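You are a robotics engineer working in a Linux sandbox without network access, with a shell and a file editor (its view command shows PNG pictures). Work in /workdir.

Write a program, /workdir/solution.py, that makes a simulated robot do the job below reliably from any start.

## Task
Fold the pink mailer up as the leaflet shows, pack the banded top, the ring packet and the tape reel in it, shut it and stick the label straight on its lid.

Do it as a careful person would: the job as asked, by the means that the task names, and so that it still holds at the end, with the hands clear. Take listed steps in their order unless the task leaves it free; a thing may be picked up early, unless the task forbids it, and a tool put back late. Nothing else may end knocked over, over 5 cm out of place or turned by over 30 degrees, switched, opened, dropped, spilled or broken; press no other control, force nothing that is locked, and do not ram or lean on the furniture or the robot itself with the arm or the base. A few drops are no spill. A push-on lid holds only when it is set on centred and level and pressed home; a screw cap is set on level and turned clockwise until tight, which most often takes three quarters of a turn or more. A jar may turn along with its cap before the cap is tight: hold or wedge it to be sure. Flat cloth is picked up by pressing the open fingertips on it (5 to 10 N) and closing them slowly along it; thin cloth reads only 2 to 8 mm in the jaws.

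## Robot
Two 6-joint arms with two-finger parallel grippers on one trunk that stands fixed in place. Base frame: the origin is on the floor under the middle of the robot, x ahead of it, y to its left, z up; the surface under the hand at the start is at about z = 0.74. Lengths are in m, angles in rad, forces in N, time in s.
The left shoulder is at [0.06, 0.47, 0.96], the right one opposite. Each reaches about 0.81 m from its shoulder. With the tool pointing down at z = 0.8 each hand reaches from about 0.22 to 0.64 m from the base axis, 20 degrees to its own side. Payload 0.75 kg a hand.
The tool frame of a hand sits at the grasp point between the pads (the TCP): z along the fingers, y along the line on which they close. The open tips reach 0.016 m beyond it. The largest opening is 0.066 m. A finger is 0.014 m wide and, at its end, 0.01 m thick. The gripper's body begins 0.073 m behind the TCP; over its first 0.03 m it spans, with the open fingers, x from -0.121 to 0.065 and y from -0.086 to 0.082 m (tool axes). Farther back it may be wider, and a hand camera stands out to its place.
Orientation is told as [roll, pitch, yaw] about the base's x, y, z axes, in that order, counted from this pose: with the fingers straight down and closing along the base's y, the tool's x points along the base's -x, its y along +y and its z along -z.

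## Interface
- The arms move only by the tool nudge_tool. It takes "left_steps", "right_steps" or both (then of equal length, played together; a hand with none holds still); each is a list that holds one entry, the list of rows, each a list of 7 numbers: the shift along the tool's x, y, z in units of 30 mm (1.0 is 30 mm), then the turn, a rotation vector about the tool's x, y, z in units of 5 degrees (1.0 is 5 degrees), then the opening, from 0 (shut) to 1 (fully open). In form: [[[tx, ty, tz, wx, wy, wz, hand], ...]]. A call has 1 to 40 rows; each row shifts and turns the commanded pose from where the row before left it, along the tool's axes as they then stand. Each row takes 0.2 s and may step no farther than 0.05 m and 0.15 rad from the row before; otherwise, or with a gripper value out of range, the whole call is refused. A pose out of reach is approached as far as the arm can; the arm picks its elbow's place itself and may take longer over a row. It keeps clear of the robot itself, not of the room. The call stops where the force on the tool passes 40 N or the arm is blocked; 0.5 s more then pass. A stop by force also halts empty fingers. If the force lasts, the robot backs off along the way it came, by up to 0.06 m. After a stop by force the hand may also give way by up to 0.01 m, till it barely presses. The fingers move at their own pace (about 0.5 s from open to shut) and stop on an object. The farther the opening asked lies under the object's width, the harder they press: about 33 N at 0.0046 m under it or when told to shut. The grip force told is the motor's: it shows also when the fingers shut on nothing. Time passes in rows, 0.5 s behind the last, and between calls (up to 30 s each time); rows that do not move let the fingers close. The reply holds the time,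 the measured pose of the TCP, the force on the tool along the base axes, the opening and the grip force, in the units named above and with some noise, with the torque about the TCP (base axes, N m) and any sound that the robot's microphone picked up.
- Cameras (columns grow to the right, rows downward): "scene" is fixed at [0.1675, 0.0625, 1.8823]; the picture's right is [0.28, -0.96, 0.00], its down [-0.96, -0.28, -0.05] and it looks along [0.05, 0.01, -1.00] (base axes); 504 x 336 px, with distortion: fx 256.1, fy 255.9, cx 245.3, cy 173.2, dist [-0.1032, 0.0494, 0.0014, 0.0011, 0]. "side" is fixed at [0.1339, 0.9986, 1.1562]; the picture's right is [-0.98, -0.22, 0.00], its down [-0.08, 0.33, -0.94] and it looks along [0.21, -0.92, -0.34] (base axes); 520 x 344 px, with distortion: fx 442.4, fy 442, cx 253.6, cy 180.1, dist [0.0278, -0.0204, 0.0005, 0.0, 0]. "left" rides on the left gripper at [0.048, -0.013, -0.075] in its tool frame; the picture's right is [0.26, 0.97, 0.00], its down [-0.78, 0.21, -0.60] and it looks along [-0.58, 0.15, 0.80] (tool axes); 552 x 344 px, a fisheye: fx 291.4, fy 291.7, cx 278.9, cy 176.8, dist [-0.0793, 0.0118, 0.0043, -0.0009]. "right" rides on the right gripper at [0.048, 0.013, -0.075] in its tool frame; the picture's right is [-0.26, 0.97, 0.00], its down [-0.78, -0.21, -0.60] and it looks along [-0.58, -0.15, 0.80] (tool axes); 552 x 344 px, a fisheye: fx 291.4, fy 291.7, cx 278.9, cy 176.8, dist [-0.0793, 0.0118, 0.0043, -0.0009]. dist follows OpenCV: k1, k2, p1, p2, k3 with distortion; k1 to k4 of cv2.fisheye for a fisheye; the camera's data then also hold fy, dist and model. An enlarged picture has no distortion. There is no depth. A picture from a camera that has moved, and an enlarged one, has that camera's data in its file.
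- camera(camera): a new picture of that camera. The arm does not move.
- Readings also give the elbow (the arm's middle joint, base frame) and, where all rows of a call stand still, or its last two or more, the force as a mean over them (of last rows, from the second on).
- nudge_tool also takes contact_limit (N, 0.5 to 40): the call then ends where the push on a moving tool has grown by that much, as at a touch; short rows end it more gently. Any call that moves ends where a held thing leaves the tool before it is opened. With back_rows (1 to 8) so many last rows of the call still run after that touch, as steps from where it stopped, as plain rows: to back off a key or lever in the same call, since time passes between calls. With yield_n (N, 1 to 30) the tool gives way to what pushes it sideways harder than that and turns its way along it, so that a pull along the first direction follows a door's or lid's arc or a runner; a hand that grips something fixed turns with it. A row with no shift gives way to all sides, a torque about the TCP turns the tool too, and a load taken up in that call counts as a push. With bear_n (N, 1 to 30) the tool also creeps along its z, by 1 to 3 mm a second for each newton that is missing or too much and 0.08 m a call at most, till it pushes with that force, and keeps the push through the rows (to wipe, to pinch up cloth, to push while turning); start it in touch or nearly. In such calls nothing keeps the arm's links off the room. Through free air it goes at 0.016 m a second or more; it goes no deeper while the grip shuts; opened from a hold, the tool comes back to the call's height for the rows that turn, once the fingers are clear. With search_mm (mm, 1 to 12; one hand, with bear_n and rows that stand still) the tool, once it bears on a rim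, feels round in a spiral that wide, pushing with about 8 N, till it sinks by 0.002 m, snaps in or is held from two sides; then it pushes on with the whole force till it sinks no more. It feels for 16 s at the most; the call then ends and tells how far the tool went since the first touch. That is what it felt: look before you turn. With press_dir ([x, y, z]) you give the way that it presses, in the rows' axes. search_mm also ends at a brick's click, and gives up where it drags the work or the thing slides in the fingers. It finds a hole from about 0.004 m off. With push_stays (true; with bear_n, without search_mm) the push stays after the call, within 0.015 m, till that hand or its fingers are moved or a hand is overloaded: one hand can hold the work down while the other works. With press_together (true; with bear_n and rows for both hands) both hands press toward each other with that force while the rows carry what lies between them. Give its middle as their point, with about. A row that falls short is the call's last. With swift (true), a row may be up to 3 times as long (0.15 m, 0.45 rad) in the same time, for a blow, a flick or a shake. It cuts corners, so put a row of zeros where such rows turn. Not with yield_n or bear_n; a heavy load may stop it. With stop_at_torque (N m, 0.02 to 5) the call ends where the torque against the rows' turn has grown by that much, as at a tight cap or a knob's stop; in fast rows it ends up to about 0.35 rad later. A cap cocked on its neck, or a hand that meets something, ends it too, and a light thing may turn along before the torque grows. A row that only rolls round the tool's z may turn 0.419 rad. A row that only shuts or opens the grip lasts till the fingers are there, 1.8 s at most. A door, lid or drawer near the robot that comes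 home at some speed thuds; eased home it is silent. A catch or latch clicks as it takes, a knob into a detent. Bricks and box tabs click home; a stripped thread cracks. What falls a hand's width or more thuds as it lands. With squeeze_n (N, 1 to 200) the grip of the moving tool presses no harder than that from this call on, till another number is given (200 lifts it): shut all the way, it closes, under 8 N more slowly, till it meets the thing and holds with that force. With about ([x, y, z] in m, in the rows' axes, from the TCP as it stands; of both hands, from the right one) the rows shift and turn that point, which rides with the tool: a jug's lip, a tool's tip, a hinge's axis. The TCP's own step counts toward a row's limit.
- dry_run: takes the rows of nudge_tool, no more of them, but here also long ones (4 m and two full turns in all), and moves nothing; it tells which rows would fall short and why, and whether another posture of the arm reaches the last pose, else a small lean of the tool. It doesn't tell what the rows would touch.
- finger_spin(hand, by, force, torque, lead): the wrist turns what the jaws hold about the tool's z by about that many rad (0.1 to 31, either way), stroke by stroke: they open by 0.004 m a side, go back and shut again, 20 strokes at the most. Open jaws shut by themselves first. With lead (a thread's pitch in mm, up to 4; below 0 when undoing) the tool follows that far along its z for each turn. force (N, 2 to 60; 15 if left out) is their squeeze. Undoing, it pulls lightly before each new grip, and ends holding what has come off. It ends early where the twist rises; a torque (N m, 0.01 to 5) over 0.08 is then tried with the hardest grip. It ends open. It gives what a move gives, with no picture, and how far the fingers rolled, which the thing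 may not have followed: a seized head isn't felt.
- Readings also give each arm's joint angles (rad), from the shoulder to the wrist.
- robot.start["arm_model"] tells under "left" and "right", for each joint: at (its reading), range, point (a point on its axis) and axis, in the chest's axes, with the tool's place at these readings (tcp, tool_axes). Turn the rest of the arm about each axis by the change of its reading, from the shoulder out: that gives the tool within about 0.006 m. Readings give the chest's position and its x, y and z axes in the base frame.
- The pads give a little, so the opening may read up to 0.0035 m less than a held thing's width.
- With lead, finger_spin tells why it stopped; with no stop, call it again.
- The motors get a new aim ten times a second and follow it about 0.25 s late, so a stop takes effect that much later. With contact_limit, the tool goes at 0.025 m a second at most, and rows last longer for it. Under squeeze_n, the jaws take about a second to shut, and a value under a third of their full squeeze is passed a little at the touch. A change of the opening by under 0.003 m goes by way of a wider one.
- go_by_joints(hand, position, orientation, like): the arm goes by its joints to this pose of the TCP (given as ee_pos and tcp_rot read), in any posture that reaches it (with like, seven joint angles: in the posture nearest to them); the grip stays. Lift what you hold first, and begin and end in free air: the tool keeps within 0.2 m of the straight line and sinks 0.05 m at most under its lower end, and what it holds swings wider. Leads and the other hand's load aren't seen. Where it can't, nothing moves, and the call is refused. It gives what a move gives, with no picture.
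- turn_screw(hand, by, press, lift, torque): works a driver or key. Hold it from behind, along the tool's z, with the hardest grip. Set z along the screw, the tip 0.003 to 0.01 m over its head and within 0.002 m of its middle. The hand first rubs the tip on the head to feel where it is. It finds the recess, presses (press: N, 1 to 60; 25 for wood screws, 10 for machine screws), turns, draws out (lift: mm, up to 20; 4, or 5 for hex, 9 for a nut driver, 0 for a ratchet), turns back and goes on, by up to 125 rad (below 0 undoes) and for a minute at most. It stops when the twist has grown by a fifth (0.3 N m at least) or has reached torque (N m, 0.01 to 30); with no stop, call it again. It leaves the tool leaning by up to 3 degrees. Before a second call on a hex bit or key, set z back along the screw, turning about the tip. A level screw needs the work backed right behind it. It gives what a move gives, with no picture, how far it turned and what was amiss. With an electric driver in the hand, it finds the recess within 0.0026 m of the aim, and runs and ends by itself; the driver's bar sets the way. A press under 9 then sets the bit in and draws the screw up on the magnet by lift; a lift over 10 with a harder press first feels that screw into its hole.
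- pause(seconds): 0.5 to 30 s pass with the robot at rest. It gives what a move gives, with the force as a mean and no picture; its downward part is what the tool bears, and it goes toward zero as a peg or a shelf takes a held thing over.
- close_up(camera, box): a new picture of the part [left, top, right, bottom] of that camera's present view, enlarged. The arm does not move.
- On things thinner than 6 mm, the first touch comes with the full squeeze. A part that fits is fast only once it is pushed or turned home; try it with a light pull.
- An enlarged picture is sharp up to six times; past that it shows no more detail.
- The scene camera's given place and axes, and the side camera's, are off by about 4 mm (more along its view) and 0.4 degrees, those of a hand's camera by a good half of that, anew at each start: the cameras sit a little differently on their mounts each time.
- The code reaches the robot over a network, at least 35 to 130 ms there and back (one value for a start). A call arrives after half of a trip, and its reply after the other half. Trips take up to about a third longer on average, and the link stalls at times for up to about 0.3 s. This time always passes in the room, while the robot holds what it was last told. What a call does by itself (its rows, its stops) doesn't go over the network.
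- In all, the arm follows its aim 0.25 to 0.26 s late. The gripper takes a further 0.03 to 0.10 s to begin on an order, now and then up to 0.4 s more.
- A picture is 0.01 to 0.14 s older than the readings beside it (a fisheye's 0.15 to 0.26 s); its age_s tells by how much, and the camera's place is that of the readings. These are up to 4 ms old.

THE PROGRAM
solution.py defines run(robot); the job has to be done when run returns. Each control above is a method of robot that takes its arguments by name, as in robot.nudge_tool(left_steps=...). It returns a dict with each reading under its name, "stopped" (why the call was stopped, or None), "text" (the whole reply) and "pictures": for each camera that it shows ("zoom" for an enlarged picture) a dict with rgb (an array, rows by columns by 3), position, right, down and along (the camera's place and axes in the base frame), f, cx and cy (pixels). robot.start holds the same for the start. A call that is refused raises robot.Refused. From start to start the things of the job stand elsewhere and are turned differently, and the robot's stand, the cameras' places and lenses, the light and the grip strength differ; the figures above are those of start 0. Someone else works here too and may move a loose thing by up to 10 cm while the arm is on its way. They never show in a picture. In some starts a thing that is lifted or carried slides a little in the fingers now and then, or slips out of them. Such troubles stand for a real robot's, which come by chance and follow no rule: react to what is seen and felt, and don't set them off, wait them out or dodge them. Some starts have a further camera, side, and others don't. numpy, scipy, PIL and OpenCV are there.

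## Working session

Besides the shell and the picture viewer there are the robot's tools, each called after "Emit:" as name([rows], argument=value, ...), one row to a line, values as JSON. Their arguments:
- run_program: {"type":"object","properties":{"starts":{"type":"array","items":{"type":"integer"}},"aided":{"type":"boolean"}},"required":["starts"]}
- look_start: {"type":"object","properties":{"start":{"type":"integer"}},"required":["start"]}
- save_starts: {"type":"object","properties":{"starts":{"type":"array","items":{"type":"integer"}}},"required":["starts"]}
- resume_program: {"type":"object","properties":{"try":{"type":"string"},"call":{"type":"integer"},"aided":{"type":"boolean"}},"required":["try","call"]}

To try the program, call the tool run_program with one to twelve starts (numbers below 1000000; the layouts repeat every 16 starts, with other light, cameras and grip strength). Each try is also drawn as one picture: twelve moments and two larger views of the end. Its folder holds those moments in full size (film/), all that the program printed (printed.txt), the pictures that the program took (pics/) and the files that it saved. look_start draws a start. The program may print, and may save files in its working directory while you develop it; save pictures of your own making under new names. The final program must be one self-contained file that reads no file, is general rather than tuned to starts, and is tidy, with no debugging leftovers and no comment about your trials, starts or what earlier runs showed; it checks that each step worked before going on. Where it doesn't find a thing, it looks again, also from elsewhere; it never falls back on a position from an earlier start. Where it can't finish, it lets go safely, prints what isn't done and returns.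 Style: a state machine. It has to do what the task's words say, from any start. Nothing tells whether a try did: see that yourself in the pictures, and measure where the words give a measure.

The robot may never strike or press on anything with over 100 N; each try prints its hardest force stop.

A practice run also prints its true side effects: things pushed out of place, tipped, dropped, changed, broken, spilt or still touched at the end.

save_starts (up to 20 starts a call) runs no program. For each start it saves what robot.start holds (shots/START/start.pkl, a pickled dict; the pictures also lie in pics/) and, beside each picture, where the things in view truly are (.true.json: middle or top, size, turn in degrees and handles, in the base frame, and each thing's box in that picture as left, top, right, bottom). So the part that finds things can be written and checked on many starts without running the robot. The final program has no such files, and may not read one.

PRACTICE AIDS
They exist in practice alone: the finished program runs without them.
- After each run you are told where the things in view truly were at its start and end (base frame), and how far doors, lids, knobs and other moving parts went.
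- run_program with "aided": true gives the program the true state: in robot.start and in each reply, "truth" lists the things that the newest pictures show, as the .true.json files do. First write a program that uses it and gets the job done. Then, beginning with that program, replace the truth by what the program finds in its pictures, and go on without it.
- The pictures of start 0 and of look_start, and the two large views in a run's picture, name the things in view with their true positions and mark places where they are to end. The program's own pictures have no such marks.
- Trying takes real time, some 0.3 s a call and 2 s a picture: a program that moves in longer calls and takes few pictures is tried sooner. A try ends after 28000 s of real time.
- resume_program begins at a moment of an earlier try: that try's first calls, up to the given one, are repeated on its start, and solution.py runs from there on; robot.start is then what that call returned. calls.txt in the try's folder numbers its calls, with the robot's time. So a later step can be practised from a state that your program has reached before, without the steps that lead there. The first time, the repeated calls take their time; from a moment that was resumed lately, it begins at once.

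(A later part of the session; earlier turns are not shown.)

```bash
cd /workdir && cat tr.sh tk.sh && ./tr.sh 112 | head -80
```

```text
#!/bin/bash
# troubles of a batch
for d in runs/$1*; do echo "#### $d"; grep -A1 "TROUBLE" $d/notes.txt | grep -v "^--" | cut -c1-${2:-200} | sed "s/Trouble(//; s/the readings are from after the stop.*measured one//" | awk -v full=${3:-1} '/TROUBLE/{k=$0; sub(/\[[0-9]+\]/,"",k); show=(c[k]++<full); if(show) print; else printf "%s again; ",$1; next} show{print}'; grep -h "MOVED\|REFUSED\|thud\|crack\|label-lid\|END" $d/notes.txt | cut -c1-170 | awk '/REFUSED/{r++; if(r>2) next} {print}'; done
#!/bin/bash
# usage: tk.sh dir from to
grep -E "look_aside<(shut|press_home)|tuck_in|steer|press_lid|^[0-9]+ t[0-9]+ shut" $1/trace.txt | grep -v " >" | awk -v a=${2:-0} -v b=${3:-9999} '$1>=a && $1<=b' | sed -E 's/(LBE|LFE|RBE|RFE|LI|LO|LT|RI|RO|RT)[0-9]+ //g; s/tuck_in<shut//; s/steer<tuck_in/s/; s/steer<shut/s/; s/ top\(.*//; s/ t[0-9]+ / /; s/ w0 / /g; s/look_aside<(shut|press_home): L.*w66/LOOK/' | cut -c1-190
#### runs/112_start108
  [480] TROUBLE 'the tuck flap is not behind the front wall') press_home:259
      L(-183,-1,239) e(1,1,0) F(-1,-6,0) w66 | LBE89 LFE89 LI85 LW91 LO90 LT94 Lid34 Tk72 | box(-4,2,1) y0.0 t0
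  [518] TROUBLE 'the mailer does not look as it should') look:155<look_at_lid:231<press_home:258
       | B91 LW91 Lid5 RBE89 RFE90 RI97 RW90 RO90 RT82 Tk110 | box(-351,-51,157) y99.5 t29
  [523] TROUBLE 'the mailer does not look as it should') look:155<look_at_lid:231<shut:245
       | B91 LW91 Lid5 RBE89 RFE90 RI97 RW90 RO90 RT82 Tk110 | box(-351,-51,156) y99.5 t29
  [528] TROUBLE 'the mailer does not look as it should') look:155<crease_lid:237
       | B91 LW91 Lid5 RBE89 RFE90 RI97 RW90 RO90 RT82 Tk110 | box(-351,-52,156) y99.5 t29
[533] again; [538] again; [543] again;   [472] MOVED banded top [0.378, 0.053, 0.751] 471 [0.361, 0.05, 0.751] -96.0 0
  [472] MOVED ring packet [0.377, 0.05, 0.768] 471 [0.359, 0.048, 0.768] -6.0 0
  [472] MOVED tape reel [0.376, 0.053, 0.784] 471 [0.359, 0.051, 0.784] -114.0 0
  [473] MOVED banded top [0.361, 0.05, 0.751] 472 [0.346, 0.052, 0.751] -96.0 0
  [473] MOVED ring packet [0.359, 0.048, 0.768] 472 [0.345, 0.05, 0.768] -7.0 0
  [473] MOVED tape reel [0.359, 0.051, 0.784] 472 [0.344, 0.053, 0.784] -114.0 0
  [509] MOVED banded top [0.35, 0.052, 0.751] 508 [0.338, 0.058, 0.751] -96.0 0
  [509] MOVED ring packet [0.349, 0.05, 0.768] 508 [0.337, 0.056, 0.768] -6.0 0
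  [509] MOVED tape reel [0.348, 0.053, 0.784] 508 [0.337, 0.059, 0.784] -114.0 0
  [511] MOVED banded top [0.338, 0.059, 0.751] 510 [0.31, 0.06, 0.751] -102.0 0
  [511] MOVED ring packet [0.337, 0.057, 0.768] 510 [0.308, 0.058, 0.768] -12.0 0
  [511] MOVED tape reel [0.338, 0.059, 0.784] 510 [0.311, 0.06, 0.784] -120.0 0
  [512] MOVED banded top [0.31, 0.06, 0.751] 511 [0.293, 0.171, 0.796] -87.0 28
  [512] MOVED ring packet [0.308, 0.058, 0.768] 511 [0.297, 0.182, 0.808] -1.0 28
  [512] MOVED tape reel [0.311, 0.06, 0.784] 511 [0.302, 0.223, 0.787] -136.0 28
  [514] MOVED banded top [0.292, 0.171, 0.796] 513 [0.318, 0.421, 0.909] 2.0 29
  [514] MOVED ring packet [0.296, 0.182, 0.808] 513 [0.306, 0.422, 0.921] 92.0 29
  [514] MOVED tape reel [0.301, 0.223, 0.786] 513 [0.266, 0.428, 0.899] -46.0 29
END undone: ['shut the lid', 'stick the label on'] t1091 B91 LW91 Lid5 RBE89 RFE90 RI97 RW90 RO90 RT82 Tk110 | box(-351,-52,156) y99.5 t29
    label-lid (-31,-775,-185) yaw -93.0 tilt 0 [0.814, 0.816]
#### runs/112_start109
  [439] TROUBLE 'the mailer does not look as it should') look:155<look_at_lid:231<press_home:258
       | B91 LW91 Lid5 RBE89 RFE90 RI90 RW90 RO90 RT90 Tk115 | box(-386,-25,163) y93.3 t31
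  [445] TROUBLE 'the mailer does not look as it should') look:155<look_at_lid:231<shut:245
       | B91 LW91 Lid5 RBE89 RFE90 RI90 RW90 RO90 RT90 Tk115 | box(-386,-25,163) y93.3 t31
  [450] TROUBLE 'the mailer does not look as it should') look:155<crease_lid:237
       | B91 LW91 Lid5 RBE89 RFE90 RI90 RW90 RO90 RT90 Tk115 | box(-386,-26,163) y93.3 t31
[455] again; [460] again; [465] again;   [432] MOVED banded top [0.368, 0.027, 0.751] 431 [0.328, 0.033, 0.751] -96.0 0
  [432] MOVED ring packet [0.369, 0.025, 0.768] 431 [0.329, 0.03, 0.768] 173.0 0
  [432] MOVED tape reel [0.365, 0.026, 0.784] 431 [0.326, 0.031, 0.784] -113.0 0
  [433] MOVED banded top [0.328, 0.033, 0.751] 432 [0.305, 0.134, 0.799] -78.0 30
  [433] MOVED ring packet [0.329, 0.03, 0.768] 432 [0.307, 0.144, 0.812] -172.0 30
  [433] MOVED tape reel [0.326, 0.031, 0.784] 432 [0.305, 0.184, 0.789] -89.0 30
  [435] MOVED banded top [0.304, 0.135, 0.799] 434 [0.321, 0.419, 0.912] 4.0 32
  [435] MOVED ring packet [0.306, 0.145, 0.812] 434 [0.311, 0.419, 0.925] -85.0 32
  [435] MOVED tape reel [0.304, 0.185, 0.789] 434 [0.271, 0.423, 0.902] -7.0 32
END undone: ['shut the lid', 'stick the label on'] t909 B91 LW91 Lid5 RBE89 RFE90 RI90 RW90 RO90 RT90 Tk115 | box(-386,-26,163) y93.3 t31
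    label-lid (-49,-871,-191) yaw -94.0 tilt 0 [0.814, 0.816]
#### runs/112_start110
  [500] MOVED banded top [0.363, 0.036, 0.751] 499 [0.35, 0.035, 0.751] -95.0 0
  [500] MOVED ring packet [0.363, 0.035, 0.768] 499 [0.349, 0.033, 0.768] -6.0 0
  [500] MOVED tape reel [0.366, 0.035, 0.784] 499 [0.352, 0.034, 0.784] 132.0 0
  [513] MOVED banded top [0.351, 0.031, 0.751] 512 [0.331, 0.039, 0.751] -95.0 0
  [513] MOVED ring packet [0.35, 0.03, 0.768] 512 [0.33, 0.037, 0.768] -6.0 0
  [513] MOVED tape reel [0.353, 0.031, 0.784] 512 [0.333, 0.038, 0.784] 132.0 0
  [567] MOVED banded top [0.337, 0.041, 0.751] 566 [0.318, 0.05, 0.751] -95.0 0
  [567] MOVED ring packet [0.336, 0.04, 0.768] 566 [0.318, 0.049, 0.768] -6.0 0
  [567] MOVED tape reel [0.339, 0.04, 0.784] 566 [0.32, 0.049, 0.784] 132.0 0
  [567] MOVED label [0.345, 0.015, 0.813] 566 [0.327, 0.024, 0.814] -95.0 3
END undone: [] t1292 B83 F84 LBE89 LFE89 LI89 LW91 LO90 LT91 Lid95 Tk83 | box(-2,-3,1) y-0.5 t0
    label-lid (24,4,1) yaw 1.0 tilt 2 [0.815, 0.819]
#### runs/112_start111
  [448] MOVED banded top [0.377, 0.031, 0.751] 447 [0.365, 0.03, 0.751] -95.0 0
  [448] MOVED ring packet [0.376, 0.03, 0.768] 447 [0.364, 0.029, 0.768] 174.0 0
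  [461] MOVED banded top [0.367, 0.027, 0.751] 460 [0.347, 0.036, 0.751] -95.0 0
  [461] MOVED ring packet [0.365, 0.026, 0.768] 460 [0.346, 0.035, 0.768] 174.0 0
  [461] MOVED tape reel [0.366, 0.028, 0.784] 460 [0.347, 0.037, 0.784] -141.0 0
  [521] MOVED banded top [0.354, 0.035, 0.751] 520 [0.336, 0.045, 0.751] -96.0 0
  [521] MOVED ring packet [0.352, 0.034, 0.768] 520 [0.335, 0.044, 0.768] 173.0 0
  [521] MOVED tape reel [0.353, 0.035, 0.784] 520 [0.335, 0.045, 0.784] -142.0 0
  [521] MOVED label [0.358, 0.01, 0.814] 520 [0.341, 0.02, 0.814] -96.0 3
END undone: [] t1135 B84 F85 LBE89 LFE89 LI86 LW89 LO90 LT93 Lid97 Tk82 | box(-3,1,1) y-0.7 t0
    label-lid (23,3,1) yaw 1.0 tilt 1 [0.815, 0.816]
#### runs/112_start112
  [489] TROUBLE 'the lid does not stay shut') press_home:262
      L(-183,13,232) e(0,0,0) F(1,1,-4) w66 | B82 LBE89 LFE89 LI90 LW90 LO90 LT90 Lid92 Tk85 | box(-10,4,1) y0.6 t0
[517] again; [544] again; [571] again;   [340] REFUSED go_by_joints it found no way there; nothing moved
  [343] REFUSED go_by_joints it found no way there; nothing moved
  [469] MOVED banded top [0.372, 0.035, 0.751] 468 [0.357, 0.037, 0.751] -99.0 0
  [469] MOVED ring packet [0.372, 0.032, 0.768] 468 [0.357, 0.034, 0.768] -10.0 0
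  [469] MOVED tape reel [0.37, 0.033, 0.784] 468 [0.354, 0.035, 0.784] -124.0 0
```

```bash
cd /workdir && ./tk.sh runs/112_start109 395 440; echo; ./tk.sh runs/112_start108 440 515
```

```text
396 steer<bend_lid: L(45,10,215) e(0,0,0) F(-8,-7,0) R(55,63,40) e(0,1,2) F(-6,9,-6) | B91 F91 RW90 Tk54 | box(0,2,1) y-0.1 t0 
397 steer<bend_lid: L(45,10,200) e(0,-1,-1) F(0,1,4) R(54,63,41) e(-1,0,3) F(-4,7,-4) | B91 F91 RW90 Tk56 | box(0,2,1) y-0.1 t0 
398 steer<bend_lid: L(44,-4,186) e(-1,2,2) F(10,9,1) R(54,63,40) e(-1,0,2) F(-5,7,-5) | B91 F91 Lid6 RW90 Tk67 | box(0,2,1) y-0.1 t0 
399 steer<bend_lid: L(44,-16,170) e(-1,4,5) F(8,8,1) R(54,63,40) e(-1,0,2) F(-4,6,-5) | B91 LW91 Lid12 RW90 Tk78 | box(0,2,1) y-0.1 t0 
400 steer<bend_lid: L(45,-33,154) e(-1,4,5) F(7,6,0) R(54,63,41) e(-1,0,3) F(-3,7,-5) | B91 LW91 Lid23 RW90 Tk83 | box(0,2,1) y-0.1 t0 
401 steer<bend_lid: L(46,-48,137) e(-1,3,4) F(8,5,-1) R(54,63,41) e(-1,0,3) F(-3,7,-5) | B91 F91 Lid34 RW90 Tk84 | box(0,1,1) y0.9 t0 
402 steer<bend_lid: L(46,-60,120) e(1,2,5) F(8,5,0) R(54,63,41) e(-1,0,3) F(-4,7,-4) | B91 F91 Lid44 RW90 Tk82 | box(0,1,1) y0.9 t0 
403 steer<bend_lid: L(46,-69,97) e(1,-1,1) F(0,1,4) R(54,63,41) e(-1,0,4) F(-4,7,-4) | B91 F91 Lid56 RW90 Tk81 | box(0,2,1) y0.9 t0 
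404 steer<bend_lid: L(45,-70,78) e(2,-2,1) F(1,0,3) R(54,63,41) e(-1,0,4) F(-3,5,-5) | B91 F91 Lid65 RW90 Tk82 | box(0,2,1) y0.9 t0 
405 steer<bend_lid: L(45,-71,77) e(1,-4,-1) F(0,-1,-2) R(54,63,41) e(-1,0,4) F(-3,5,-4) | B91 F91 Lid65 RW90 Tk81 | box(-1,3,1) y0.9 t0 
416 back_up<tuck_in: R(55,70,38) e(0,-1,0) F(6,-8,3) | B91 F90 Lid34 RW90 | box(-1,2,1) y0.3 t0 
417 back_up<tuck_in: R(56,63,40) e(1,0,2) F(-6,11,-7) | B91 F90 Lid34 RW90 | box(-1,2,1) y0.3 t0 
419 s: L(46,-23,190) e(1,0,1) F(-7,-3,1) w66 R(56,62,41) e(1,0,3) F(-5,8,-7) | B91 F90 Lid34 RW90 Tk55 | box(-1,2,1) y0.3 t0 
420 s: L(45,-24,175) e(0,-1,0) F(1,0,3) w66 R(56,62,41) e(1,0,3) F(-5,8,-6) | B91 F90 Lid34 RW90 Tk58 | box(-1,2,1) y0.3 t0 
421 s: L(46,-27,155) e(1,-1,0) F(0,0,3) w66 R(55,63,41) e(0,0,3) F(-4,9,-6) | B91 F90 Lid40 RW90 Tk68 | box(0,3,1) y0.3 t0 
422 s: L(47,-27,140) e(2,-5,0) F(1,0,4) w66 R(55,63,41) e(0,0,3) F(-4,7,-4) | B91 F90 Lid43 RW90 Tk78 | box(0,3,1) y0.3 t0 
423 s: L(47,-19,133) e(4,-7,0) F(-6,-5,3) w66 R(56,64,41) e(1,2,4) F(-3,7,-5) | B91 F90 Lid42 RW90 Tk92 | box(0,4,2) y1.3 t0 
424 s: L(47,-11,129) e(5,-9,1) F(-5,-6,3) w66 R(56,64,41) e(1,2,4) F(-1,6,-6) | B91 F90 Lid41 RW90 Tk103 | box(0,5,2) y0.3 t0 
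425 s: L(45,-4,125) e(5,-9,1) F(-6,-6,2) w66 R(56,65,42) e(1,3,4) F(-3,7,-5) | B91 F90 Lid41 RW90 Tk111 | box(0,7,2) y-0.7 t0 
426 s: L(46,-2,124) e(6,-9,1) F(-6,-5,3) w66 R(57,66,42) e(2,4,4) F(-2,7,-6) | B91 F90 Lid42 RW90 Tk115 | box(0,7,1) y-0.7 t0 
427 s: L(44,-2,117) e(4,-8,0) F(1,-1,3) w66 R(57,66,42) e(2,4,4) F(-2,5,-4) | B91 F90 Lid41 RW90 Tk117 | box(0,8,1) y-0.7 t0 
428 s: L(44,-2,111) e(3,-6,0) F(1,0,4) w66 R(57,66,42) e(2,4,4) F(-1,6,-5) | B91 F90 Lid41 RW90 Tk119 | box(0,8,1) y-0.7 t0 
429 s: L(44,-5,105) e(2,-4,0) F(0,-2,3) w66 R(57,66,42) e(2,4,4) F(-2,5,-5) | B91 F90 Lid40 RW90 Tk119 | box(0,8,1) y-0.7 t0 
430 s: L(43,-6,100) e(1,-2,0) F(1,0,4) w66 R(57,66,43) e(2,4,6) F(-2,5,-4) | B91 F90 Lid37 RW90 Tk113 | box(0,8,1) y-0.7 t0 
431 : L(43,-1,104) e(-2,17,9) F(6,3,10) w58 R(54,63,43) e(-1,0,5) F(-3,5,-3) | B91 F90 Lid31 RW90 Tk122 | box(-1,5,1) y-1.7 t0 
432 : L(41,-27,106) e(-4,17,17) F(4,7,15) w66 R(54,63,44) e(-1,1,6) F(-2,4,-3) | B91 LW91 RW90 Tk125 | box(-8,-38,1) y-7.7 t0 
433 : L(-119,-36,169) e(1,0,-1) F(5,7,-4) w66 R(54,63,45) e(-1,1,7) F(-2,2,-3) | B91 LW91 RW90 Tk122 | box(-102,-59,52) y10.3 t30 
434 back_off<tuck_in: L(-119,-36,169) e(1,0,-1) F(6,5,-4) w66 R(155,73,109) e(0,0,1) F(-3,8,-5) | B91 LW91 RW90 Tk122 | box(-103,-59,52) y10.3 t30 

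440 steer<bend_lid: L(45,-69,77) e(3,-3,0) F(1,0,6) R(55,64,42) e(0,1,4) F(-3,5,-4) | B91 F91 Lid64 RW90 Tk83 | box(-5,5,1) y1.2 t0 
441 steer<bend_lid: L(44,-69,76) e(2,-5,-2) F(0,-1,-2) R(55,64,43) e(0,1,5) F(-4,4,-4) | B91 F91 Lid65 RW90 Tk82 | box(-5,5,1) y1.2 t0 
452 back_up<tuck_in: R(54,69,37) e(-1,-1,-1) F(6,-8,4) | B91 F91 Lid34 RW90 | box(-4,3,1) y0.2 t0 
453 back_up<tuck_in: R(54,70,38) e(-1,0,0) F(-6,10,-8) | B91 F91 Lid34 RW90 | box(-4,3,1) y0.2 t0 
454 back_up<tuck_in: R(54,70,39) e(-1,0,1) F(-7,11,-6) | B91 F91 Lid34 RW90 | box(-4,3,1) y0.2 t0 
455 back_up<tuck_in: R(54,72,40) e(-1,1,2) F(-7,9,-7) | B91 F91 Lid34 RW90 | box(-4,3,1) y0.2 t0 
456 back_up<tuck_in: R(56,64,38) e(1,1,0) F(-7,11,-7) | B91 F91 Lid34 RW90 | box(-4,3,1) y0.2 t0 
458 s: L(45,-24,190) e(0,-1,0) F(-6,-2,1) w66 R(56,64,39) e(1,1,1) F(-5,8,-5) | B91 F91 Lid34 RW90 Tk55 | box(-4,3,1) y0.2 t0 
459 s: L(46,-23,175) e(1,-2,0) F(1,0,4) w66 R(56,64,39) e(1,1,1) F(-5,8,-5) | B91 F91 Lid34 RW90 Tk57 | box(-4,3,1) y0.2 t0 
460 s: L(46,-26,154) e(1,-2,-1) F(1,0,4) w66 R(56,64,39) e(1,1,1) F(-5,8,-6) | B91 F91 Lid40 RW90 Tk68 | box(-4,4,1) y1.2 t0 
461 s: L(47,-25,140) e(3,-5,-1) F(1,0,4) w66 R(56,64,40) e(1,1,2) F(-6,9,-6) | B91 F91 Lid43 RW90 Tk78 | box(-4,5,1) y1.2 t0 
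462 s: L(48,-17,135) e(6,-7,0) F(-7,-6,3) w66 R(56,64,40) e(1,1,2) F(-4,8,-5) | B91 F91 Lid42 RW90 Tk91 | box(-3,6,2) y2.2 t0 
463 s: L(47,-10,131) e(7,-8,2) F(-5,-5,4) w66 R(57,65,40) e(2,3,2) F(-3,8,-5) | B91 F91 Lid42 RW90 Tk100 | box(-3,8,1) y1.2 t0 
464 s: L(46,-4,125) e(8,-10,1) F(-7,-6,3) w66 R(57,66,40) e(2,3,2) F(-4,8,-6) | B91 F91 Lid43 RW90 Tk111 | box(-3,10,2) y0.2 t0 
465 s: L(45,-2,122) e(8,-10,0) F(-6,-7,3) w66 R(57,67,41) e(2,4,3) F(-3,8,-5) | B91 F91 Lid44 RW90 Tk114 | box(-4,10,2) y0.2 t0 
466 s: L(43,-1,117) e(6,-8,0) F(2,-1,4) w66 R(57,67,41) e(2,4,3) F(-3,7,-4) | B91 F91 Lid42 RW90 Tk117 | box(-4,12,2) y-0.8 t0 
467 s: L(42,-1,111) e(4,-5,0) F(1,0,4) w66 R(57,67,41) e(2,4,3) F(-3,7,-3) | B91 F91 Lid42 RW90 Tk119 | box(-4,12,1) y-0.8 t0 
468 s: L(43,-4,105) e(2,-4,-1) F(1,-1,4) w66 R(57,67,41) e(2,4,3) F(-4,7,-6) | B91 F91 Lid42 RW90 Tk118 | box(-4,12,1) y-0.8 t0 
469 s: L(45,-6,101) e(2,-4,1) F(1,-1,4) w66 R(57,67,41) e(2,4,3) F(-3,6,-6) | B91 F91 Lid42 RW90 Tk117 | box(-4,12,1) y-0.8 t0 
470 : L(40,-7,95) e(-5,12,0) F(-4,-2,-1) w52 R(55,64,42) e(0,2,4) F(0,-1,0) | B91 F91 Lid47 RW90 Tk127 | box(-7,6,1) y-1.8 t0 
471 : L(37,-4,95) e(-8,14,1) F(8,2,-4) w51 R(55,65,42) e(0,2,4) F(-1,2,-3) | B91 F91 Lid48 RW90 Tk126 | box(-9,9,1) y-0.8 t0 
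472 : L(42,-24,103) e(-3,20,14) F(6,9,11) w66 R(55,64,42) e(0,2,4) F(0,1,-1) | B91 F90 Lid57 RW90 Tk111 | box(-8,-9,1) y-6.8 t0 
473 : L(-118,-34,171) e(2,2,1) F(6,6,-2) w66 R(54,64,43) e(-1,2,5) F(0,1,0) | B91 LW91 Lid34 RW90 Tk72 | box(-10,-23,1) y-6.8 t0 
474 back_off<tuck_in: L(-119,-35,171) e(1,1,1) F(4,5,-1) w66 R(157,74,106) e(2,1,-2) F(-4,8,-6) | LW91 Lid34 RW90 Tk72 | box(-10,-23,1) y-6.8 t0 
494 back_up<tuck_in: R(55,70,37) e(0,-1,-1) F(6,-5,4) | B91 F90 Lid34 RW90 | box(-4,3,1) y0.5 t0 
495 back_up<tuck_in: R(55,63,38) e(0,1,1) F(-5,7,-6) | B91 F90 Lid34 RW90 | box(-4,3,1) y0.5 t0 
497 s: L(46,-24,174) e(1,0,-1) F(-6,-4,0) w66 R(55,63,39) e(0,1,1) F(-4,6,-5) | B91 F90 Lid34 RW90 Tk72 | box(-4,3,1) y0.5 t0 
498 s: L(46,-26,160) e(1,-2,-1) F(1,0,4) w66 R(55,63,40) e(0,1,2) F(-5,5,-5) | B91 F90 Lid34 RW90 Tk72 | box(-4,3,1) y0.5 t0 
499 s: L(46,-26,152) e(2,-1,-1) F(2,0,4) w66 R(55,63,40) e(0,1,2) F(-4,4,-5) | B91 F90 Lid36 RW90 Tk76 | box(-4,3,1) y0.5 t0 
500 s: L(46,-24,139) e(2,-2,-1) F(1,-1,4) w66 R(55,63,40) e(0,1,2) F(-5,4,-6) | B91 F90 Lid39 RW90 Tk88 | box(-4,3,1) y0.5 t0 
501 s: L(46,-18,133) e(3,-4,0) F(-6,-5,3) w66 R(55,64,40) e(0,1,2) F(-5,5,-4) | B91 F90 Lid40 RW90 Tk96 | box(-4,5,1) y1.5 t0 
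502 s: L(46,-9,129) e(3,-3,1) F(-6,-6,2) w66 R(55,64,40) e(0,1,2) F(-3,5,-5) | B91 F90 Lid38 RW90 Tk108 | box(-4,5,1) y1.5 t0 
503 s: L(46,-4,125) e(4,-3,0) F(-4,-5,3) w66 R(55,64,40) e(0,2,2) F(-4,5,-6) | B91 F90 Lid39 RW90 Tk114 | box(-3,6,1) y1.5 t0 
504 s: L(46,-2,124) e(4,-3,1) F(-2,-3,4) w66 R(55,64,40) e(0,2,2) F(-3,4,-5) | B91 F90 Lid39 RW90 Tk116 | box(-3,6,1) y1.5 t0 
505 s: L(44,-5,117) e(4,-3,1) F(2,0,4) w66 R(55,64,41) e(0,2,4) F(-3,4,-4) | B91 F90 Lid41 RW90 Tk116 | box(-3,6,1) y1.5 t0 
506 s: L(43,-7,110) e(2,-3,-1) F(1,-1,4) w66 R(55,64,41) e(0,2,3) F(-3,5,-4) | B91 F90 Lid40 RW90 Tk118 | box(-3,7,1) y1.5 t0 
507 s: L(45,-8,106) e(2,-3,0) F(1,-1,3) w66 R(55,64,41) e(0,2,3) F(-2,4,-5) | B91 F90 Lid40 RW90 Tk118 | box(-3,7,1) y1.5 t0 
508 s: L(45,-9,100) e(2,-1,0) F(2,0,4) w66 R(55,64,41) e(0,2,3) F(-2,3,-4) | B91 F90 Lid38 RW90 Tk113 | box(-3,7,1) y1.5 t0 
509 : L(39,-7,95) e(-6,11,1) F(-3,-2,-1) w52 R(55,64,41) e(0,2,3) F(0,1,-1) | B91 F90 Lid33 RW90 Tk133 | box(-7,-9,1) y1.5 t0 
510 : L(38,-4,96) e(-7,14,2) F(4,4,-1) w52 R(55,64,41) e(0,1,3) F(-1,2,-2) | B91 F90 Lid30 RW90 Tk132 | box(-8,-9,1) y2.5 t0 
511 : L(44,-28,106) e(-1,16,16) F(3,8,16) w66 R(54,65,43) e(-1,2,5) F(-1,1,-1) | B91 LW91 RW90 Tk125 | box(-8,-39,1) y-4.5 t0 
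512 : L(-120,-36,169) e(0,0,-1) F(5,7,-3) w66 R(54,65,44) e(-1,3,6) F(0,1,-1) | B91 LW91 Lid3 RW90 Tk118 | box(-109,-69,49) y10.5 t28 
513 back_off<tuck_in: L(-120,-36,169) e(0,0,-1) F(4,7,-4) w66 R(154,72,105) e(-1,0,-3) F(-4,6,-7) | B91 LW91 Lid3 RW90 Tk118 | box(-108,-70,49) y10.5 t29 
```

```bash
cd /workdir && ./tk.sh runs/112_start117 380 470 | head -60; echo; ./tk.sh runs/112_start114 380 520 | head -60
```

```text
440 steer<bend_lid: L(47,16,217) e(2,2,0) F(-8,-6,0) R(54,63,42) e(-1,1,4) F(-4,8,-5) | B90 F90 RW88 Tk54 | box(-5,-5,1) y0.2 t0 
441 steer<bend_lid: L(47,16,218) e(2,2,2) F(11,9,0) R(54,63,42) e(-1,1,4) F(-5,8,-6) | B90 F90 RW88 Tk54 | box(-5,-5,1) y0.2 t0 
442 steer<bend_lid: L(45,15,219) e(0,0,3) F(12,10,1) R(54,63,42) e(-1,1,4) F(-4,8,-5) | B90 F90 RW88 Tk54 | box(-5,-5,1) y0.2 t0 
443 steer<bend_lid: L(46,14,215) e(1,-1,-1) F(1,0,3) R(55,63,42) e(0,0,4) F(-4,7,-5) | B90 F90 RW88 Tk54 | box(-5,-5,1) y0.2 t0 
444 steer<bend_lid: L(45,13,202) e(0,-2,-1) F(1,1,4) R(55,63,42) e(0,0,4) F(-4,6,-5) | B90 F90 RW88 Tk56 | box(-5,-5,1) y0.2 t0 
445 steer<bend_lid: L(43,2,190) e(-2,2,4) F(11,9,0) R(54,62,42) e(-1,0,4) F(-4,6,-4) | B90 F90 Lid4 RW88 Tk66 | box(-5,-5,1) y0.2 t0 
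446 steer<bend_lid: L(44,-14,172) e(-2,3,5) F(8,8,2) R(54,63,43) e(-1,0,5) F(-3,5,-5) | B90 LW92 Lid9 RW88 Tk80 | box(-5,-5,2) y0.2 t0 
447 steer<bend_lid: L(44,-30,158) e(-3,4,6) F(9,7,0) R(54,63,43) e(-1,0,5) F(-4,6,-4) | B91 LW92 Lid18 RW88 Tk86 | box(-3,-6,2) y0.2 t0 
448 steer<bend_lid: L(46,-47,140) e(-2,3,6) F(8,7,1) R(54,63,43) e(-1,0,5) F(-3,6,-5) | B91 F90 Lid30 RW88 Tk87 | box(-2,-7,1) y0.2 t0 
449 steer<bend_lid: L(46,-59,122) e(-1,2,6) F(8,4,1) R(54,63,44) e(-1,1,6) F(-2,5,-4) | B91 F90 Lid41 RW88 Tk85 | box(-2,-7,1) y0.2 t0 
450 steer<bend_lid: L(46,-68,96) e(0,-1,1) F(2,0,5) R(54,63,44) e(-1,1,6) F(-2,4,-4) | B91 F90 Lid56 RW89 Tk85 | box(-2,-7,1) y1.2 t0 
451 steer<bend_lid: L(46,-70,79) e(1,-3,1) F(4,0,5) R(54,63,44) e(-1,1,6) F(-2,6,-3) | B91 F90 Lid65 RW89 Tk84 | box(-2,-7,1) y1.2 t0 
452 steer<bend_lid: L(46,-70,78) e(2,-5,1) F(5,0,0) R(54,63,44) e(-1,1,6) F(-2,5,-4) | B91 F90 Lid65 RW89 Tk83 | box(-2,-6,1) y1.2 t0 
463 back_up<tuck_in: R(54,69,37) e(-1,-1,-1) F(6,-8,4) | B91 F90 Lid34 RW88 | box(-6,-5,1) y0.2 t0 
464 back_up<tuck_in: R(53,72,40) e(-2,2,2) F(-7,12,-6) | B91 F90 Lid34 RW88 | box(-6,-5,1) y0.2 t0 
465 back_up<tuck_in: R(54,72,40) e(-1,1,2) F(0,0,0) | B91 F90 Lid34 RW88 | box(-6,-5,1) y0.2 t0 
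466 back_up<tuck_in: R(56,69,35) e(1,-1,-3) F(2,-7,2) | B91 F90 Lid34 RW88 | box(-6,-5,1) y0.2 t0 
467 back_up<tuck_in: R(56,63,40) e(1,1,2) F(-6,11,-7) | B91 F90 Lid34 RW88 | box(-6,-5,1) y0.2 t0 
469 s: L(44,-23,189) e(-1,1,-1) F(-8,-2,1) w66 R(55,63,41) e(0,0,3) F(-5,10,-6) | B91 F90 Lid34 RW88 Tk55 | box(-6,-5,1) y0.2 t0 
470 s: L(45,-23,176) e(0,1,0) F(1,1,3) w66 R(55,63,41) e(0,0,3) F(-5,10,-6) | B91 F90 Lid34 RW88 Tk55 | box(-6,-5,1) y0.2 t0 

436 steer<bend_lid: L(47,13,215) e(2,2,-1) F(-10,-8,-2) R(54,62,39) e(-1,0,1) F(-5,8,-5) | B91 F91 RW93 Tk54 | box(3,-3,1) y-0.3 t0 
437 steer<bend_lid: L(47,11,215) e(2,0,0) F(13,11,1) R(55,62,39) e(0,0,2) F(-5,8,-5) | B91 F91 RW93 Tk54 | box(3,-3,1) y-0.3 t0 
438 steer<bend_lid: L(45,10,216) e(0,0,0) F(12,11,1) R(54,62,39) e(-1,0,1) F(-4,7,-5) | B91 F91 RW93 Tk54 | box(3,-3,1) y-0.3 t0 
439 steer<bend_lid: L(47,10,201) e(2,-1,-1) F(-1,0,4) R(54,62,39) e(-1,0,1) F(-4,7,-5) | B91 F91 RW93 Tk54 | box(3,-3,1) y-0.3 t0 
440 steer<bend_lid: L(44,-6,186) e(0,0,3) F(11,10,1) R(54,63,40) e(-1,0,2) F(-3,7,-5) | B91 F91 Lid5 RW93 Tk67 | box(2,-3,1) y-0.3 t0 
441 steer<bend_lid: L(44,-16,169) e(0,2,4) F(8,8,1) R(54,63,40) e(-1,0,2) F(-5,7,-5) | B91 LW94 Lid8 RW93 Tk82 | box(2,-3,1) y-0.3 t0 
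442 steer<bend_lid: L(45,-33,155) e(0,2,4) F(10,7,1) R(55,62,40) e(0,0,2) F(-3,6,-6) | B91 LW94 Lid18 RW93 Tk85 | box(2,-3,2) y-0.3 t0 
443 steer<bend_lid: L(45,-48,138) e(0,2,4) F(10,7,0) R(54,62,41) e(-1,0,3) F(-3,6,-5) | B91 F91 Lid30 RW93 Tk85 | box(2,-3,2) y-0.3 t0 
444 steer<bend_lid: L(47,-60,121) e(2,0,4) F(9,7,-1) R(54,63,41) e(-1,0,3) F(-3,6,-4) | B91 F91 Lid39 RW93 Tk85 | box(2,-3,1) y-0.3 t0 
445 steer<bend_lid: L(47,-68,97) e(3,-2,2) F(2,2,5) R(54,63,41) e(-1,0,3) F(-3,5,-4) | B91 F91 Lid50 RW93 Tk86 | box(2,-3,1) y-0.3 t0 
446 steer<bend_lid: L(45,-70,78) e(2,-3,1) F(3,0,4) R(54,63,41) e(-1,0,3) F(-3,6,-4) | B91 F91 Lid59 RW93 Tk87 | box(1,-2,1) y-0.3 t0 
447 steer<bend_lid: L(45,-71,77) e(2,-5,-1) F(-1,-2,1) R(54,63,42) e(-1,0,4) F(-3,5,-3) | B91 F91 Lid59 RW93 Tk86 | box(1,-2,1) y-0.3 t0 
458 back_up<tuck_in: R(54,69,37) e(-1,-2,-1) F(5,-8,4) | B91 F91 Lid30 RW93 | box(1,-4,1) y0.1 t0 
459 back_up<tuck_in: R(53,71,38) e(-2,0,0) F(-6,7,-5) | B91 F91 Lid30 RW93 | box(1,-4,1) y0.1 t0 
460 back_up<tuck_in: R(55,71,38) e(0,0,0) F(-7,10,-7) | B91 F91 Lid30 RW93 | box(1,-4,1) y0.1 t0 
461 back_up<tuck_in: R(55,64,39) e(0,1,1) F(-7,10,-6) | B91 F91 Lid30 RW93 | box(1,-4,1) y0.1 t0 
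463 s: L(46,-18,198) e(1,0,2) F(-8,-4,1) w66 R(55,63,39) e(0,0,1) F(-5,9,-5) | B91 F91 Lid30 RW93 Tk55 | box(1,-4,1) y0.1 t0 
464 s: L(46,-18,196) e(1,-1,0) F(-8,-3,-1) w66 R(55,63,40) e(0,1,2) F(-5,8,-6) | B91 F91 Lid30 RW93 Tk55 | box(1,-4,1) y0.1 t0 
465 s: L(45,-18,195) e(0,0,-1) F(3,1,-1) w66 R(55,63,40) e(0,1,2) F(-3,9,-5) | B91 F91 Lid30 RW93 Tk55 | box(1,-4,1) y0.1 t0 
466 s: L(45,-17,180) e(0,0,-1) F(1,0,4) w66 R(55,63,40) e(0,1,2) F(-4,9,-5) | B91 F91 Lid30 RW93 Tk56 | box(1,-4,1) y0.1 t0 
467 s: L(46,-24,161) e(1,-2,-1) F(1,1,4) w66 R(54,63,40) e(-1,1,2) F(-2,2,-2) | B91 F91 Lid36 RW93 Tk66 | box(1,-4,1) y0.1 t0 
468 s: L(45,-21,146) e(1,-3,-2) F(1,0,4) w66 R(54,63,41) e(-1,1,3) F(-2,2,-4) | B91 F91 Lid40 RW93 Tk75 | box(1,0,1) y1.1 t0 
469 s: L(47,-15,141) e(3,-6,-1) F(-8,-5,2) w66 R(55,64,42) e(0,2,4) F(-2,2,-2) | B91 F91 Lid39 RW93 Tk84 | box(2,0,2) y2.1 t0 
470 s: L(47,-11,129) e(5,-8,-1) F(2,-2,4) w66 R(55,65,42) e(0,3,4) F(-1,2,-3) | B91 F91 Lid42 RW93 Tk96 | box(1,1,1) y1.1 t0 
471 s: L(46,-4,125) e(5,-9,0) F(-6,-7,3) w66 R(55,65,42) e(0,3,4) F(-1,4,-3) | B91 F91 Lid40 RW93 Tk106 | box(1,3,1) y1.1 t0 
472 s: L(46,-1,124) e(6,-7,1) F(-2,-3,4) w66 R(55,66,42) e(0,3,4) F(-1,3,-3) | B91 F91 Lid41 RW93 Tk109 | box(1,3,1) y1.1 t0 
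473 s: L(44,-3,116) e(5,-7,-1) F(2,-1,6) w66 R(55,66,43) e(0,4,5) F(-3,5,-3) | B91 F91 Lid46 RW93 Tk110 | box(0,5,1) y-0.9 t0 
474 s: L(44,-4,112) e(4,-7,0) F(2,-1,5) w66 R(55,66,43) e(0,4,5) F(-3,6,-5) | B91 F91 Lid48 RW93 Tk110 | box(0,5,1) y-0.9 t0 
475 s: L(43,-6,103) e(2,-6,-2) F(0,-3,3) w66 R(55,66,43) e(0,4,5) F(-2,5,-3) | B91 F91 Lid45 RW93 Tk113 | box(0,6,1) y-0.9 t0 
476 s: L(44,-6,98) e(1,-4,-3) F(1,-1,4) w66 R(55,66,43) e(0,4,5) F(-2,5,-4) | B91 F91 Lid43 RW93 Tk115 | box(0,6,2) y-0.9 t0 
477 : L(40,-8,93) e(-5,10,-1) F(2,1,4) w51 R(54,65,43) e(-1,3,5) F(-3,4,-4) | B91 F91 Lid53 RW93 Tk118 | box(-3,5,1) y-0.9 t0 
478 : L(38,-37,87) e(-7,7,-2) F(7,7,2) w66 R(54,65,44) e(-1,2,6) F(-2,3,-3) | B91 F84 Lid90 RW93 Tk90 | box(-3,-19,1) y-8.9 t0 
479 : L(-120,-35,172) e(0,1,2) F(7,7,-2) w66 R(54,65,44) e(-1,2,6) F(-2,3,-2) | B91 LW94 Lid90 RW93 | box(-2,-20,1) y-8.9 t0 
480 back_off<tuck_in: L(-122,-37,171) e(-2,-1,1) F(4,5,-3) w66 R(155,73,109) e(0,0,1) F(-3,9,-4) | LW94 RW93 | box(-2,-20,1) y-8.9 t0 
488 press_lid<press_home: L(-22,-22,103) e(0,0,-1) F(-7,-6,2) | B91 F84 LW94 Lid90 Tk89 | box(3,-4,1) y-0.1 t0 
489 press_lid<press_home: L(-22,-12,71) e(0,-5,-4) F(-5,-7,8) | B84 F84 LW94 Lid98 Tk80 | box(2,-1,1) y-2.1 t0 
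490 press_lid<press_home: L(-22,-12,70) e(0,-5,-5) F(-2,-5,8) | B84 F84 LW94 Lid99 Tk80 | box(2,-1,1) y-2.1 t0 
491 press_lid<press_home: L(-27,-34,71) e(-5,1,-4) F(6,6,-1) | B84 F84 LW94 Lid99 Tk80 | box(-4,-18,1) y3.9 t0 
492 press_lid<press_home: L(-41,-23,149) e(1,0,1) F(1,0,-5) | B84 F84 LW94 Lid96 Tk82 | box(-3,-18,1) y3.9 t0 
497 LOOK | B84 LW94 Lid96 | box(-3,-18,1) y3.9 t0
```

```bash
cd /workdir && for d in runs/112_start*; do echo "## $d"; grep -E "tuck_in" $d/trace.txt | grep -v "back_up\|back_off" | grep -v " >" | sed -E 's/(LBE|LFE|RBE|RFE|LI|LO|LT|RI|RO|RT|LW|RW)[0-9]+ //g' | awk '{l=""; t=""; for(i=1;i<=NF;i++){if($i~/^Lid/)l=$i; if($i~/^Tk/)t=$i}; s=($0~/steer/)?"":"*"; if(l=="")l=pl; if(t=="")t=pt; pl=l; pt=t; printf "%s%s/%s ", s, substr(l,4), substr(t,3)}'; echo; done; for d in runs/111_start*; do echo "## $d"; grep -E "tuck_in" $d/trace.txt | grep -v "back_up\|back_off" | grep -v " >" | awk '{l=""; t=""; for(i=1;i<=NF;i++){if($i~/^Lid/)l=$i; if($i~/^Tk/)t=$i}; s=($0~/steer/)?"":"*"; if(l=="")l=pl; if(t=="")t=pt; pl=l; pt=t; printf "%s%s/%s ", s, substr(l,4), substr(t,3)}'; echo; done
```

```text
## runs/112_start108
34/55 34/57 40/68 43/78 42/91 42/100 43/111 44/114 42/117 42/119 42/118 42/117 *47/127 *48/126 *57/111 *34/72 34/72 34/72 36/76 39/88 40/96 38/108 39/114 39/116 41/116 40/118 40/118 38/113 *33/133 *30/132 *30/125 *3/118 
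## runs/112_start109
34/55 34/58 40/68 43/78 42/92 41/103 41/111 42/115 41/117 41/119 40/119 37/113 *31/122 *31/125 *31/122 
## runs/112_start110
35/54 35/54 42/66 45/75 45/87 43/98 43/108 43/110 46/113 44/116 43/116 44/116 *55/122 *92/88 *92/88 
## runs/112_start111
34/55 34/56 40/68 44/77 43/89 42/102 42/112 42/113 45/115 44/116 44/116 44/116 *52/120 *92/88 *92/88 
## runs/112_start112
35/55 35/55 42/66 45/76 44/89 44/100 43/108 42/111 45/113 45/116 45/117 45/116 *55/121 *92/88 *92/88 
## runs/112_start113
32/54 32/54 38/66 40/78 41/91 42/103 43/107 42/111 49/113 48/113 47/114 48/114 *54/120 *92/88 *92/88 
## runs/112_start114
30/55 30/55 30/55 30/56 36/66 40/75 39/84 42/96 40/106 41/109 46/110 48/110 45/113 43/115 *53/118 *90/90 *90/90 
## runs/112_start115
36/54 36/54 43/67 46/80 47/88 46/100 45/108 44/113 46/116 45/117 44/117 45/116 *56/119 *92/88 *92/88 
## runs/112_start116
32/54 32/54 32/54 33/60 39/67 40/77 41/90 41/102 42/112 42/113 42/116 42/117 42/116 44/115 *53/119 *92/88 *92/88 
## runs/112_start117
34/55 34/55 41/66 45/74 44/87 43/98 43/107 43/112 43/115 41/118 41/118 38/113 *31/123 *4/127 *6/123 
## runs/112_start118
33/55 33/55 39/68 42/77 42/88 43/100 43/108 45/108 50/110 50/111 49/113 47/114 *52/119 *92/88 *92/88 
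## runs/112_start119
34/55 34/55 39/62 41/77 41/86 41/99 42/108 43/110 46/112 44/115 43/116 43/116 *54/120 *92/88 *92/88 
## runs/111_start100
/53 /54 5/68 6/80 13/86 24/90 38/87 52/88 62/87 63/86 *32/54 32/54 32/54 32/54 38/64 39/79 37/92 39/102 40/113 40/114 44/116 49/117 52/116 57/111 60/110 60/110 *33/110 *33/66 37/69 37/69 38/71 40/71 42/85 42/96 40/102 43/112 44/112 46/112 52/110 56/110 60/110 64/106 64/106 *53/108 *52/108 
## runs/111_start101
/53 /53 /53 /53 /58 6/66 6/80 13/87 26/88 38/88 52/86 65/83 64/81 *34/55 34/55 34/55 34/55 34/55 38/61 41/76 40/89 41/98 42/108 42/110 46/112 50/113 53/114 60/111 62/110 61/110 *52/111 *52/111 
## runs/111_start102
/54 /60 5/65 7/79 14/85 27/86 38/86 52/87 61/85 62/84 *32/55 32/55 32/57 36/64 38/77 38/91 38/100 40/108 40/110 44/112 48/113 52/112 53/112 51/110 51/110 *31/110 *31/65 36/69 36/69 38/72 42/81 42/90 40/98 40/109 40/111 45/111 49/112 52/110 58/108 62/106 62/106 *36/106 *36/69 
## runs/111_start103
/54 /54 /54 /54 5/68 9/80 20/83 31/85 43/83 54/82 67/80 64/79 *34/55 34/55 34/55 34/55 38/60 40/77 40/87 41/99 41/107 43/111 46/113 49/112 53/112 55/112 54/112 54/112 *54/111 *54/111 
## runs/111_start104
/55 /59 5/66 6/81 12/86 24/89 35/90 48/89 59/90 60/87 *29/56 29/56 29/56 29/60 33/71 36/82 35/94 36/102 37/111 37/112 40/113 44/114 49/113 54/112 54/111 54/111 *30/111 *30/65 35/70 35/70 35/70 35/70 36/71 40/80 40/93 39/100 42/113 42/113 45/112 48/113 53/111 58/109 62/107 62/107 *36/107 *36/70 
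## runs/111_start105
/54 /57 5/68 8/81 18/83 30/84 42/84 52/84 63/84 62/83 *33/56 33/56 33/56 37/63 38/76 38/91 39/99 39/107 39/109 42/110 46/110 48/110 48/108 53/105 53/104 *32/104 *32/63 36/68 38/70 40/70 43/78 43/88 42/96 42/107 42/108 45/110 49/109 53/109 59/107 63/104 63/104 *36/104 *36/68 
## runs/111_start106
/53 /53 /53 /54 5/63 7/80 12/86 25/87 38/86 53/84 63/84 64/84 *33/54 33/54 33/54 37/61 40/76 40/87 39/97 43/109 42/110 43/112 48/112 52/111 56/111 57/110 57/110 *33/110 *33/65 37/68 37/68 40/71 43/82 42/92 40/102 40/110 41/112 44/112 49/111 53/111 59/107 63/105 63/105 *36/105 *36/68 
## runs/111_start107
/54 /54 /54 /54 /57 5/66 9/81 18/83 29/85 39/85 53/86 62/86 62/86 *32/55 32/55 32/55 38/63 40/76 39/89 41/100 41/107 41/113 44/114 48/114 53/114 59/111 60/109 60/109 *34/109 *34/65 
## runs/111_start96
/53 /60 5/64 7/80 12/89 23/90 38/90 52/87 64/85 64/82 *33/54 33/54 33/54 37/63 39/77 39/90 40/100 42/111 42/112 44/114 49/114 53/113 58/111 59/110 59/110 *30/65 *30/65 39/75 39/75 39/75 42/83 41/93 37/101 38/111 39/112 42/113 47/113 50/113 56/108 59/107 59/107 *51/108 *51/107 
## runs/111_start97
/54 /54 /54 /54 /60 5/64 6/80 11/84 24/89 36/87 50/86 63/85 63/83 *32/55 32/55 32/55 32/55 38/60 40/74 39/88 40/100 41/109 41/110 44/112 48/111 48/110 48/108 48/108 48/108 *32/108 *32/63 36/69 36/69 37/70 41/78 40/89 39/98 40/109 40/110 43/112 47/112 51/111 57/107 61/105 61/106 *35/106 *35/69 
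## runs/111_start98
/54 /54 /54 /55 5/64 6/77 12/84 24/85 36/85 50/85 59/89 59/88 *30/55 30/55 30/55 30/56 35/64 36/78 35/89 35/99 37/109 37/110 39/111 44/112 48/111 48/108 48/108 48/108 *29/108 *29/64 40/68 40/68 40/68 43/78 41/90 40/96 39/108 39/110 41/111 46/111 49/111 54/108 59/106 60/106 *60/104 *60/104 
## runs/111_start99
/52 /55 5/65 7/80 13/88 27/87 39/86 53/84 65/84 62/82 *34/54 34/54 34/54 34/54 39/60 40/76 41/89 41/100 45/113 45/114 46/115 48/114 54/112 57/111 57/111 57/111 *34/111 *34/65 
```

```bash
cd /workdir && grep -n "wing\|tuck\|\"lid\"" src/a_base.py | head -30; sed -n '/def tuck_in/,/def lid_gap/p' old111/c_work.py 2>/dev/null || ls old111; grep -n "def pad_tool" -A14 src/*.py; grep -n "def against" -A16 src/*.py
```

```text
350:        "lid": ("back", (0, 122.2), (0, 1), both([(72.5, 122.2), (72.5, 217.3)])),
351:        "tuck": ("lid", (0, 217.3), (0, 1), both([(67, 217.3)] + BLANK_HALF[-1][1:-1]))}
356:                ("wing", "lid", 72.5, [(72.5, 125)] + BLANK_HALF[-2][1:-1] + [(72.5, 210.2)]),
    def tuck_in(self, hand):
        """Bend the lid's crease first, with the tuck flap outside, so that the lid follows a light touch. Then steer
        the flap in behind the front wall, where it holds by itself."""
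        stop = other(hand)
        backing = self.back_up(stop)
        lid, tuck = 90 - self.lid_gap(), self.folds["tuck"]
        first = self.on_tuck(lid, tuck)
        self.fly(hand, first["p"] + [30, 0, 50], first["R"])
        if lid < 28:
            self.steer(hand, backing, [(lid, tuck), (lid + 4, 70), *((a, 85) for a in np.linspace(lid + 10, 66, 6)), (66, 85)])
            self.go(hand, self.on_tuck(52, 76), self.on_tuck(38, 60), self.on_tuck(30, 44), free=True)
            self.folds["lid"] = lid = 34
        self.steer(hand, backing, [(lid, tuck), (lid + 4, 72), (lid + 5, 86), (min(lid + 4, 43), 99), (39, 109), (39, 117),
                                   (40, 118), (44, 118), (48, 118), (52, 117), (57, 114), (62, 111), (63, 110)])
        p = self.tip(hand)
        self.go(hand, dict(p=p + 3 * EZ, speed=0.03), dict(p=p + [0, -18, 10], speed=0.03), dict(p=p + [20, -30, 60]),
                dict(p=vec(120, -50, 190), speed=0.12), free=True)
        self.go(stop, dict(p=backing + [10, 7, 0]), dict(p=backing + [100, 10, 70]), free=True)
        self.folds.update(lid=60, tuck=105)

    def lid_gap(self):
src/b_move.py:17:def pad_tool(facing, out, side=0, camera=-90):
src/b_move.py-18-    """Tool axes with the fingers closing along the azimuth `facing`. The hand leans that way by `out` degrees, and by
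src/b_move.py-19-    `side` degrees toward its camera, which stands `camera` degrees round from there."""
src/b_move.py-20-    return rot_z(np.radians(facing)) @ rot_y(np.radians(out)) @ tool(camera, side)
src/b_move.py-21-
src/b_move.py-22-
src/b_move.py-23-def pad_corner(R, grip, outward):
src/b_move.py-24-    """From the middle of the hand: the lower corner of the outer finger's pad, with the height of the lowest point."""
src/b_move.py-25-    y = R[:, 1] * np.sign(R[:, 1] @ outward)
src/b_move.py-26-    corner = 33 * grip * y - 7 * R[:, 0] * np.sign(R[2, 0].round(6))
src/b_move.py-27-    return corner + EZ * min(0, 10 * y[2])
src/b_move.py-28-
src/b_move.py-29-
src/b_move.py-30-def finger_shape(fingers):
src/b_move.py-31-    """Points on the edges of the fingers named by 1 and -1 (mm, in the tool's axes, from the inner edge of the end)."""
src/b_move.py:38:def against(R, folds, panels, uv, finger=0, grip=0.0, face=-1):
src/b_move.py-39-    """Where the hand is when a finger (0 for both, shut) touches, over `uv`, the outer face of some panels that lie
src/b_move.py-40-    in one plane. With face=1 it is the inner face."""
src/b_move.py-41-    axes, shift = panel_frames(folds)[panels[0]]
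src/b_move.py-42-    points = finger_shape([finger] if finger else [1, -1]) @ R.T @ axes + vec(*uv, 0)
src/b_move.py-43-    outlines = [np.array(PANELS[name][3], np.float32) for name in panels]
src/b_move.py-44-    over = [any(cv2.pointPolygonTest(o, (u, v), False) >= 0 for o in outlines) for u, v, _ in points]
src/b_move.py-45-    height = CARD * (face > 0) - face * (face * points[over, 2]).min()
src/b_move.py-46-    return axes @ vec(*uv, height) + shift - R[:, 1] * 33 * grip * finger
src/b_move.py-47-
src/b_move.py-48-
src/b_move.py-49-class Way:
src/b_move.py-50-    """A waypoint of the fingertips in the base frame. What is left out stays as it was."""
src/b_move.py-51-
src/b_move.py-52-    def __init__(self, p=None, R=None, grip=None, force=None, speed=0.08, rows=1):
src/b_move.py-53-        self.p, self.R, self.grip, self.force, self.speed, self.rows = p, R, grip, force, speed, rows
src/b_move.py-54-
```

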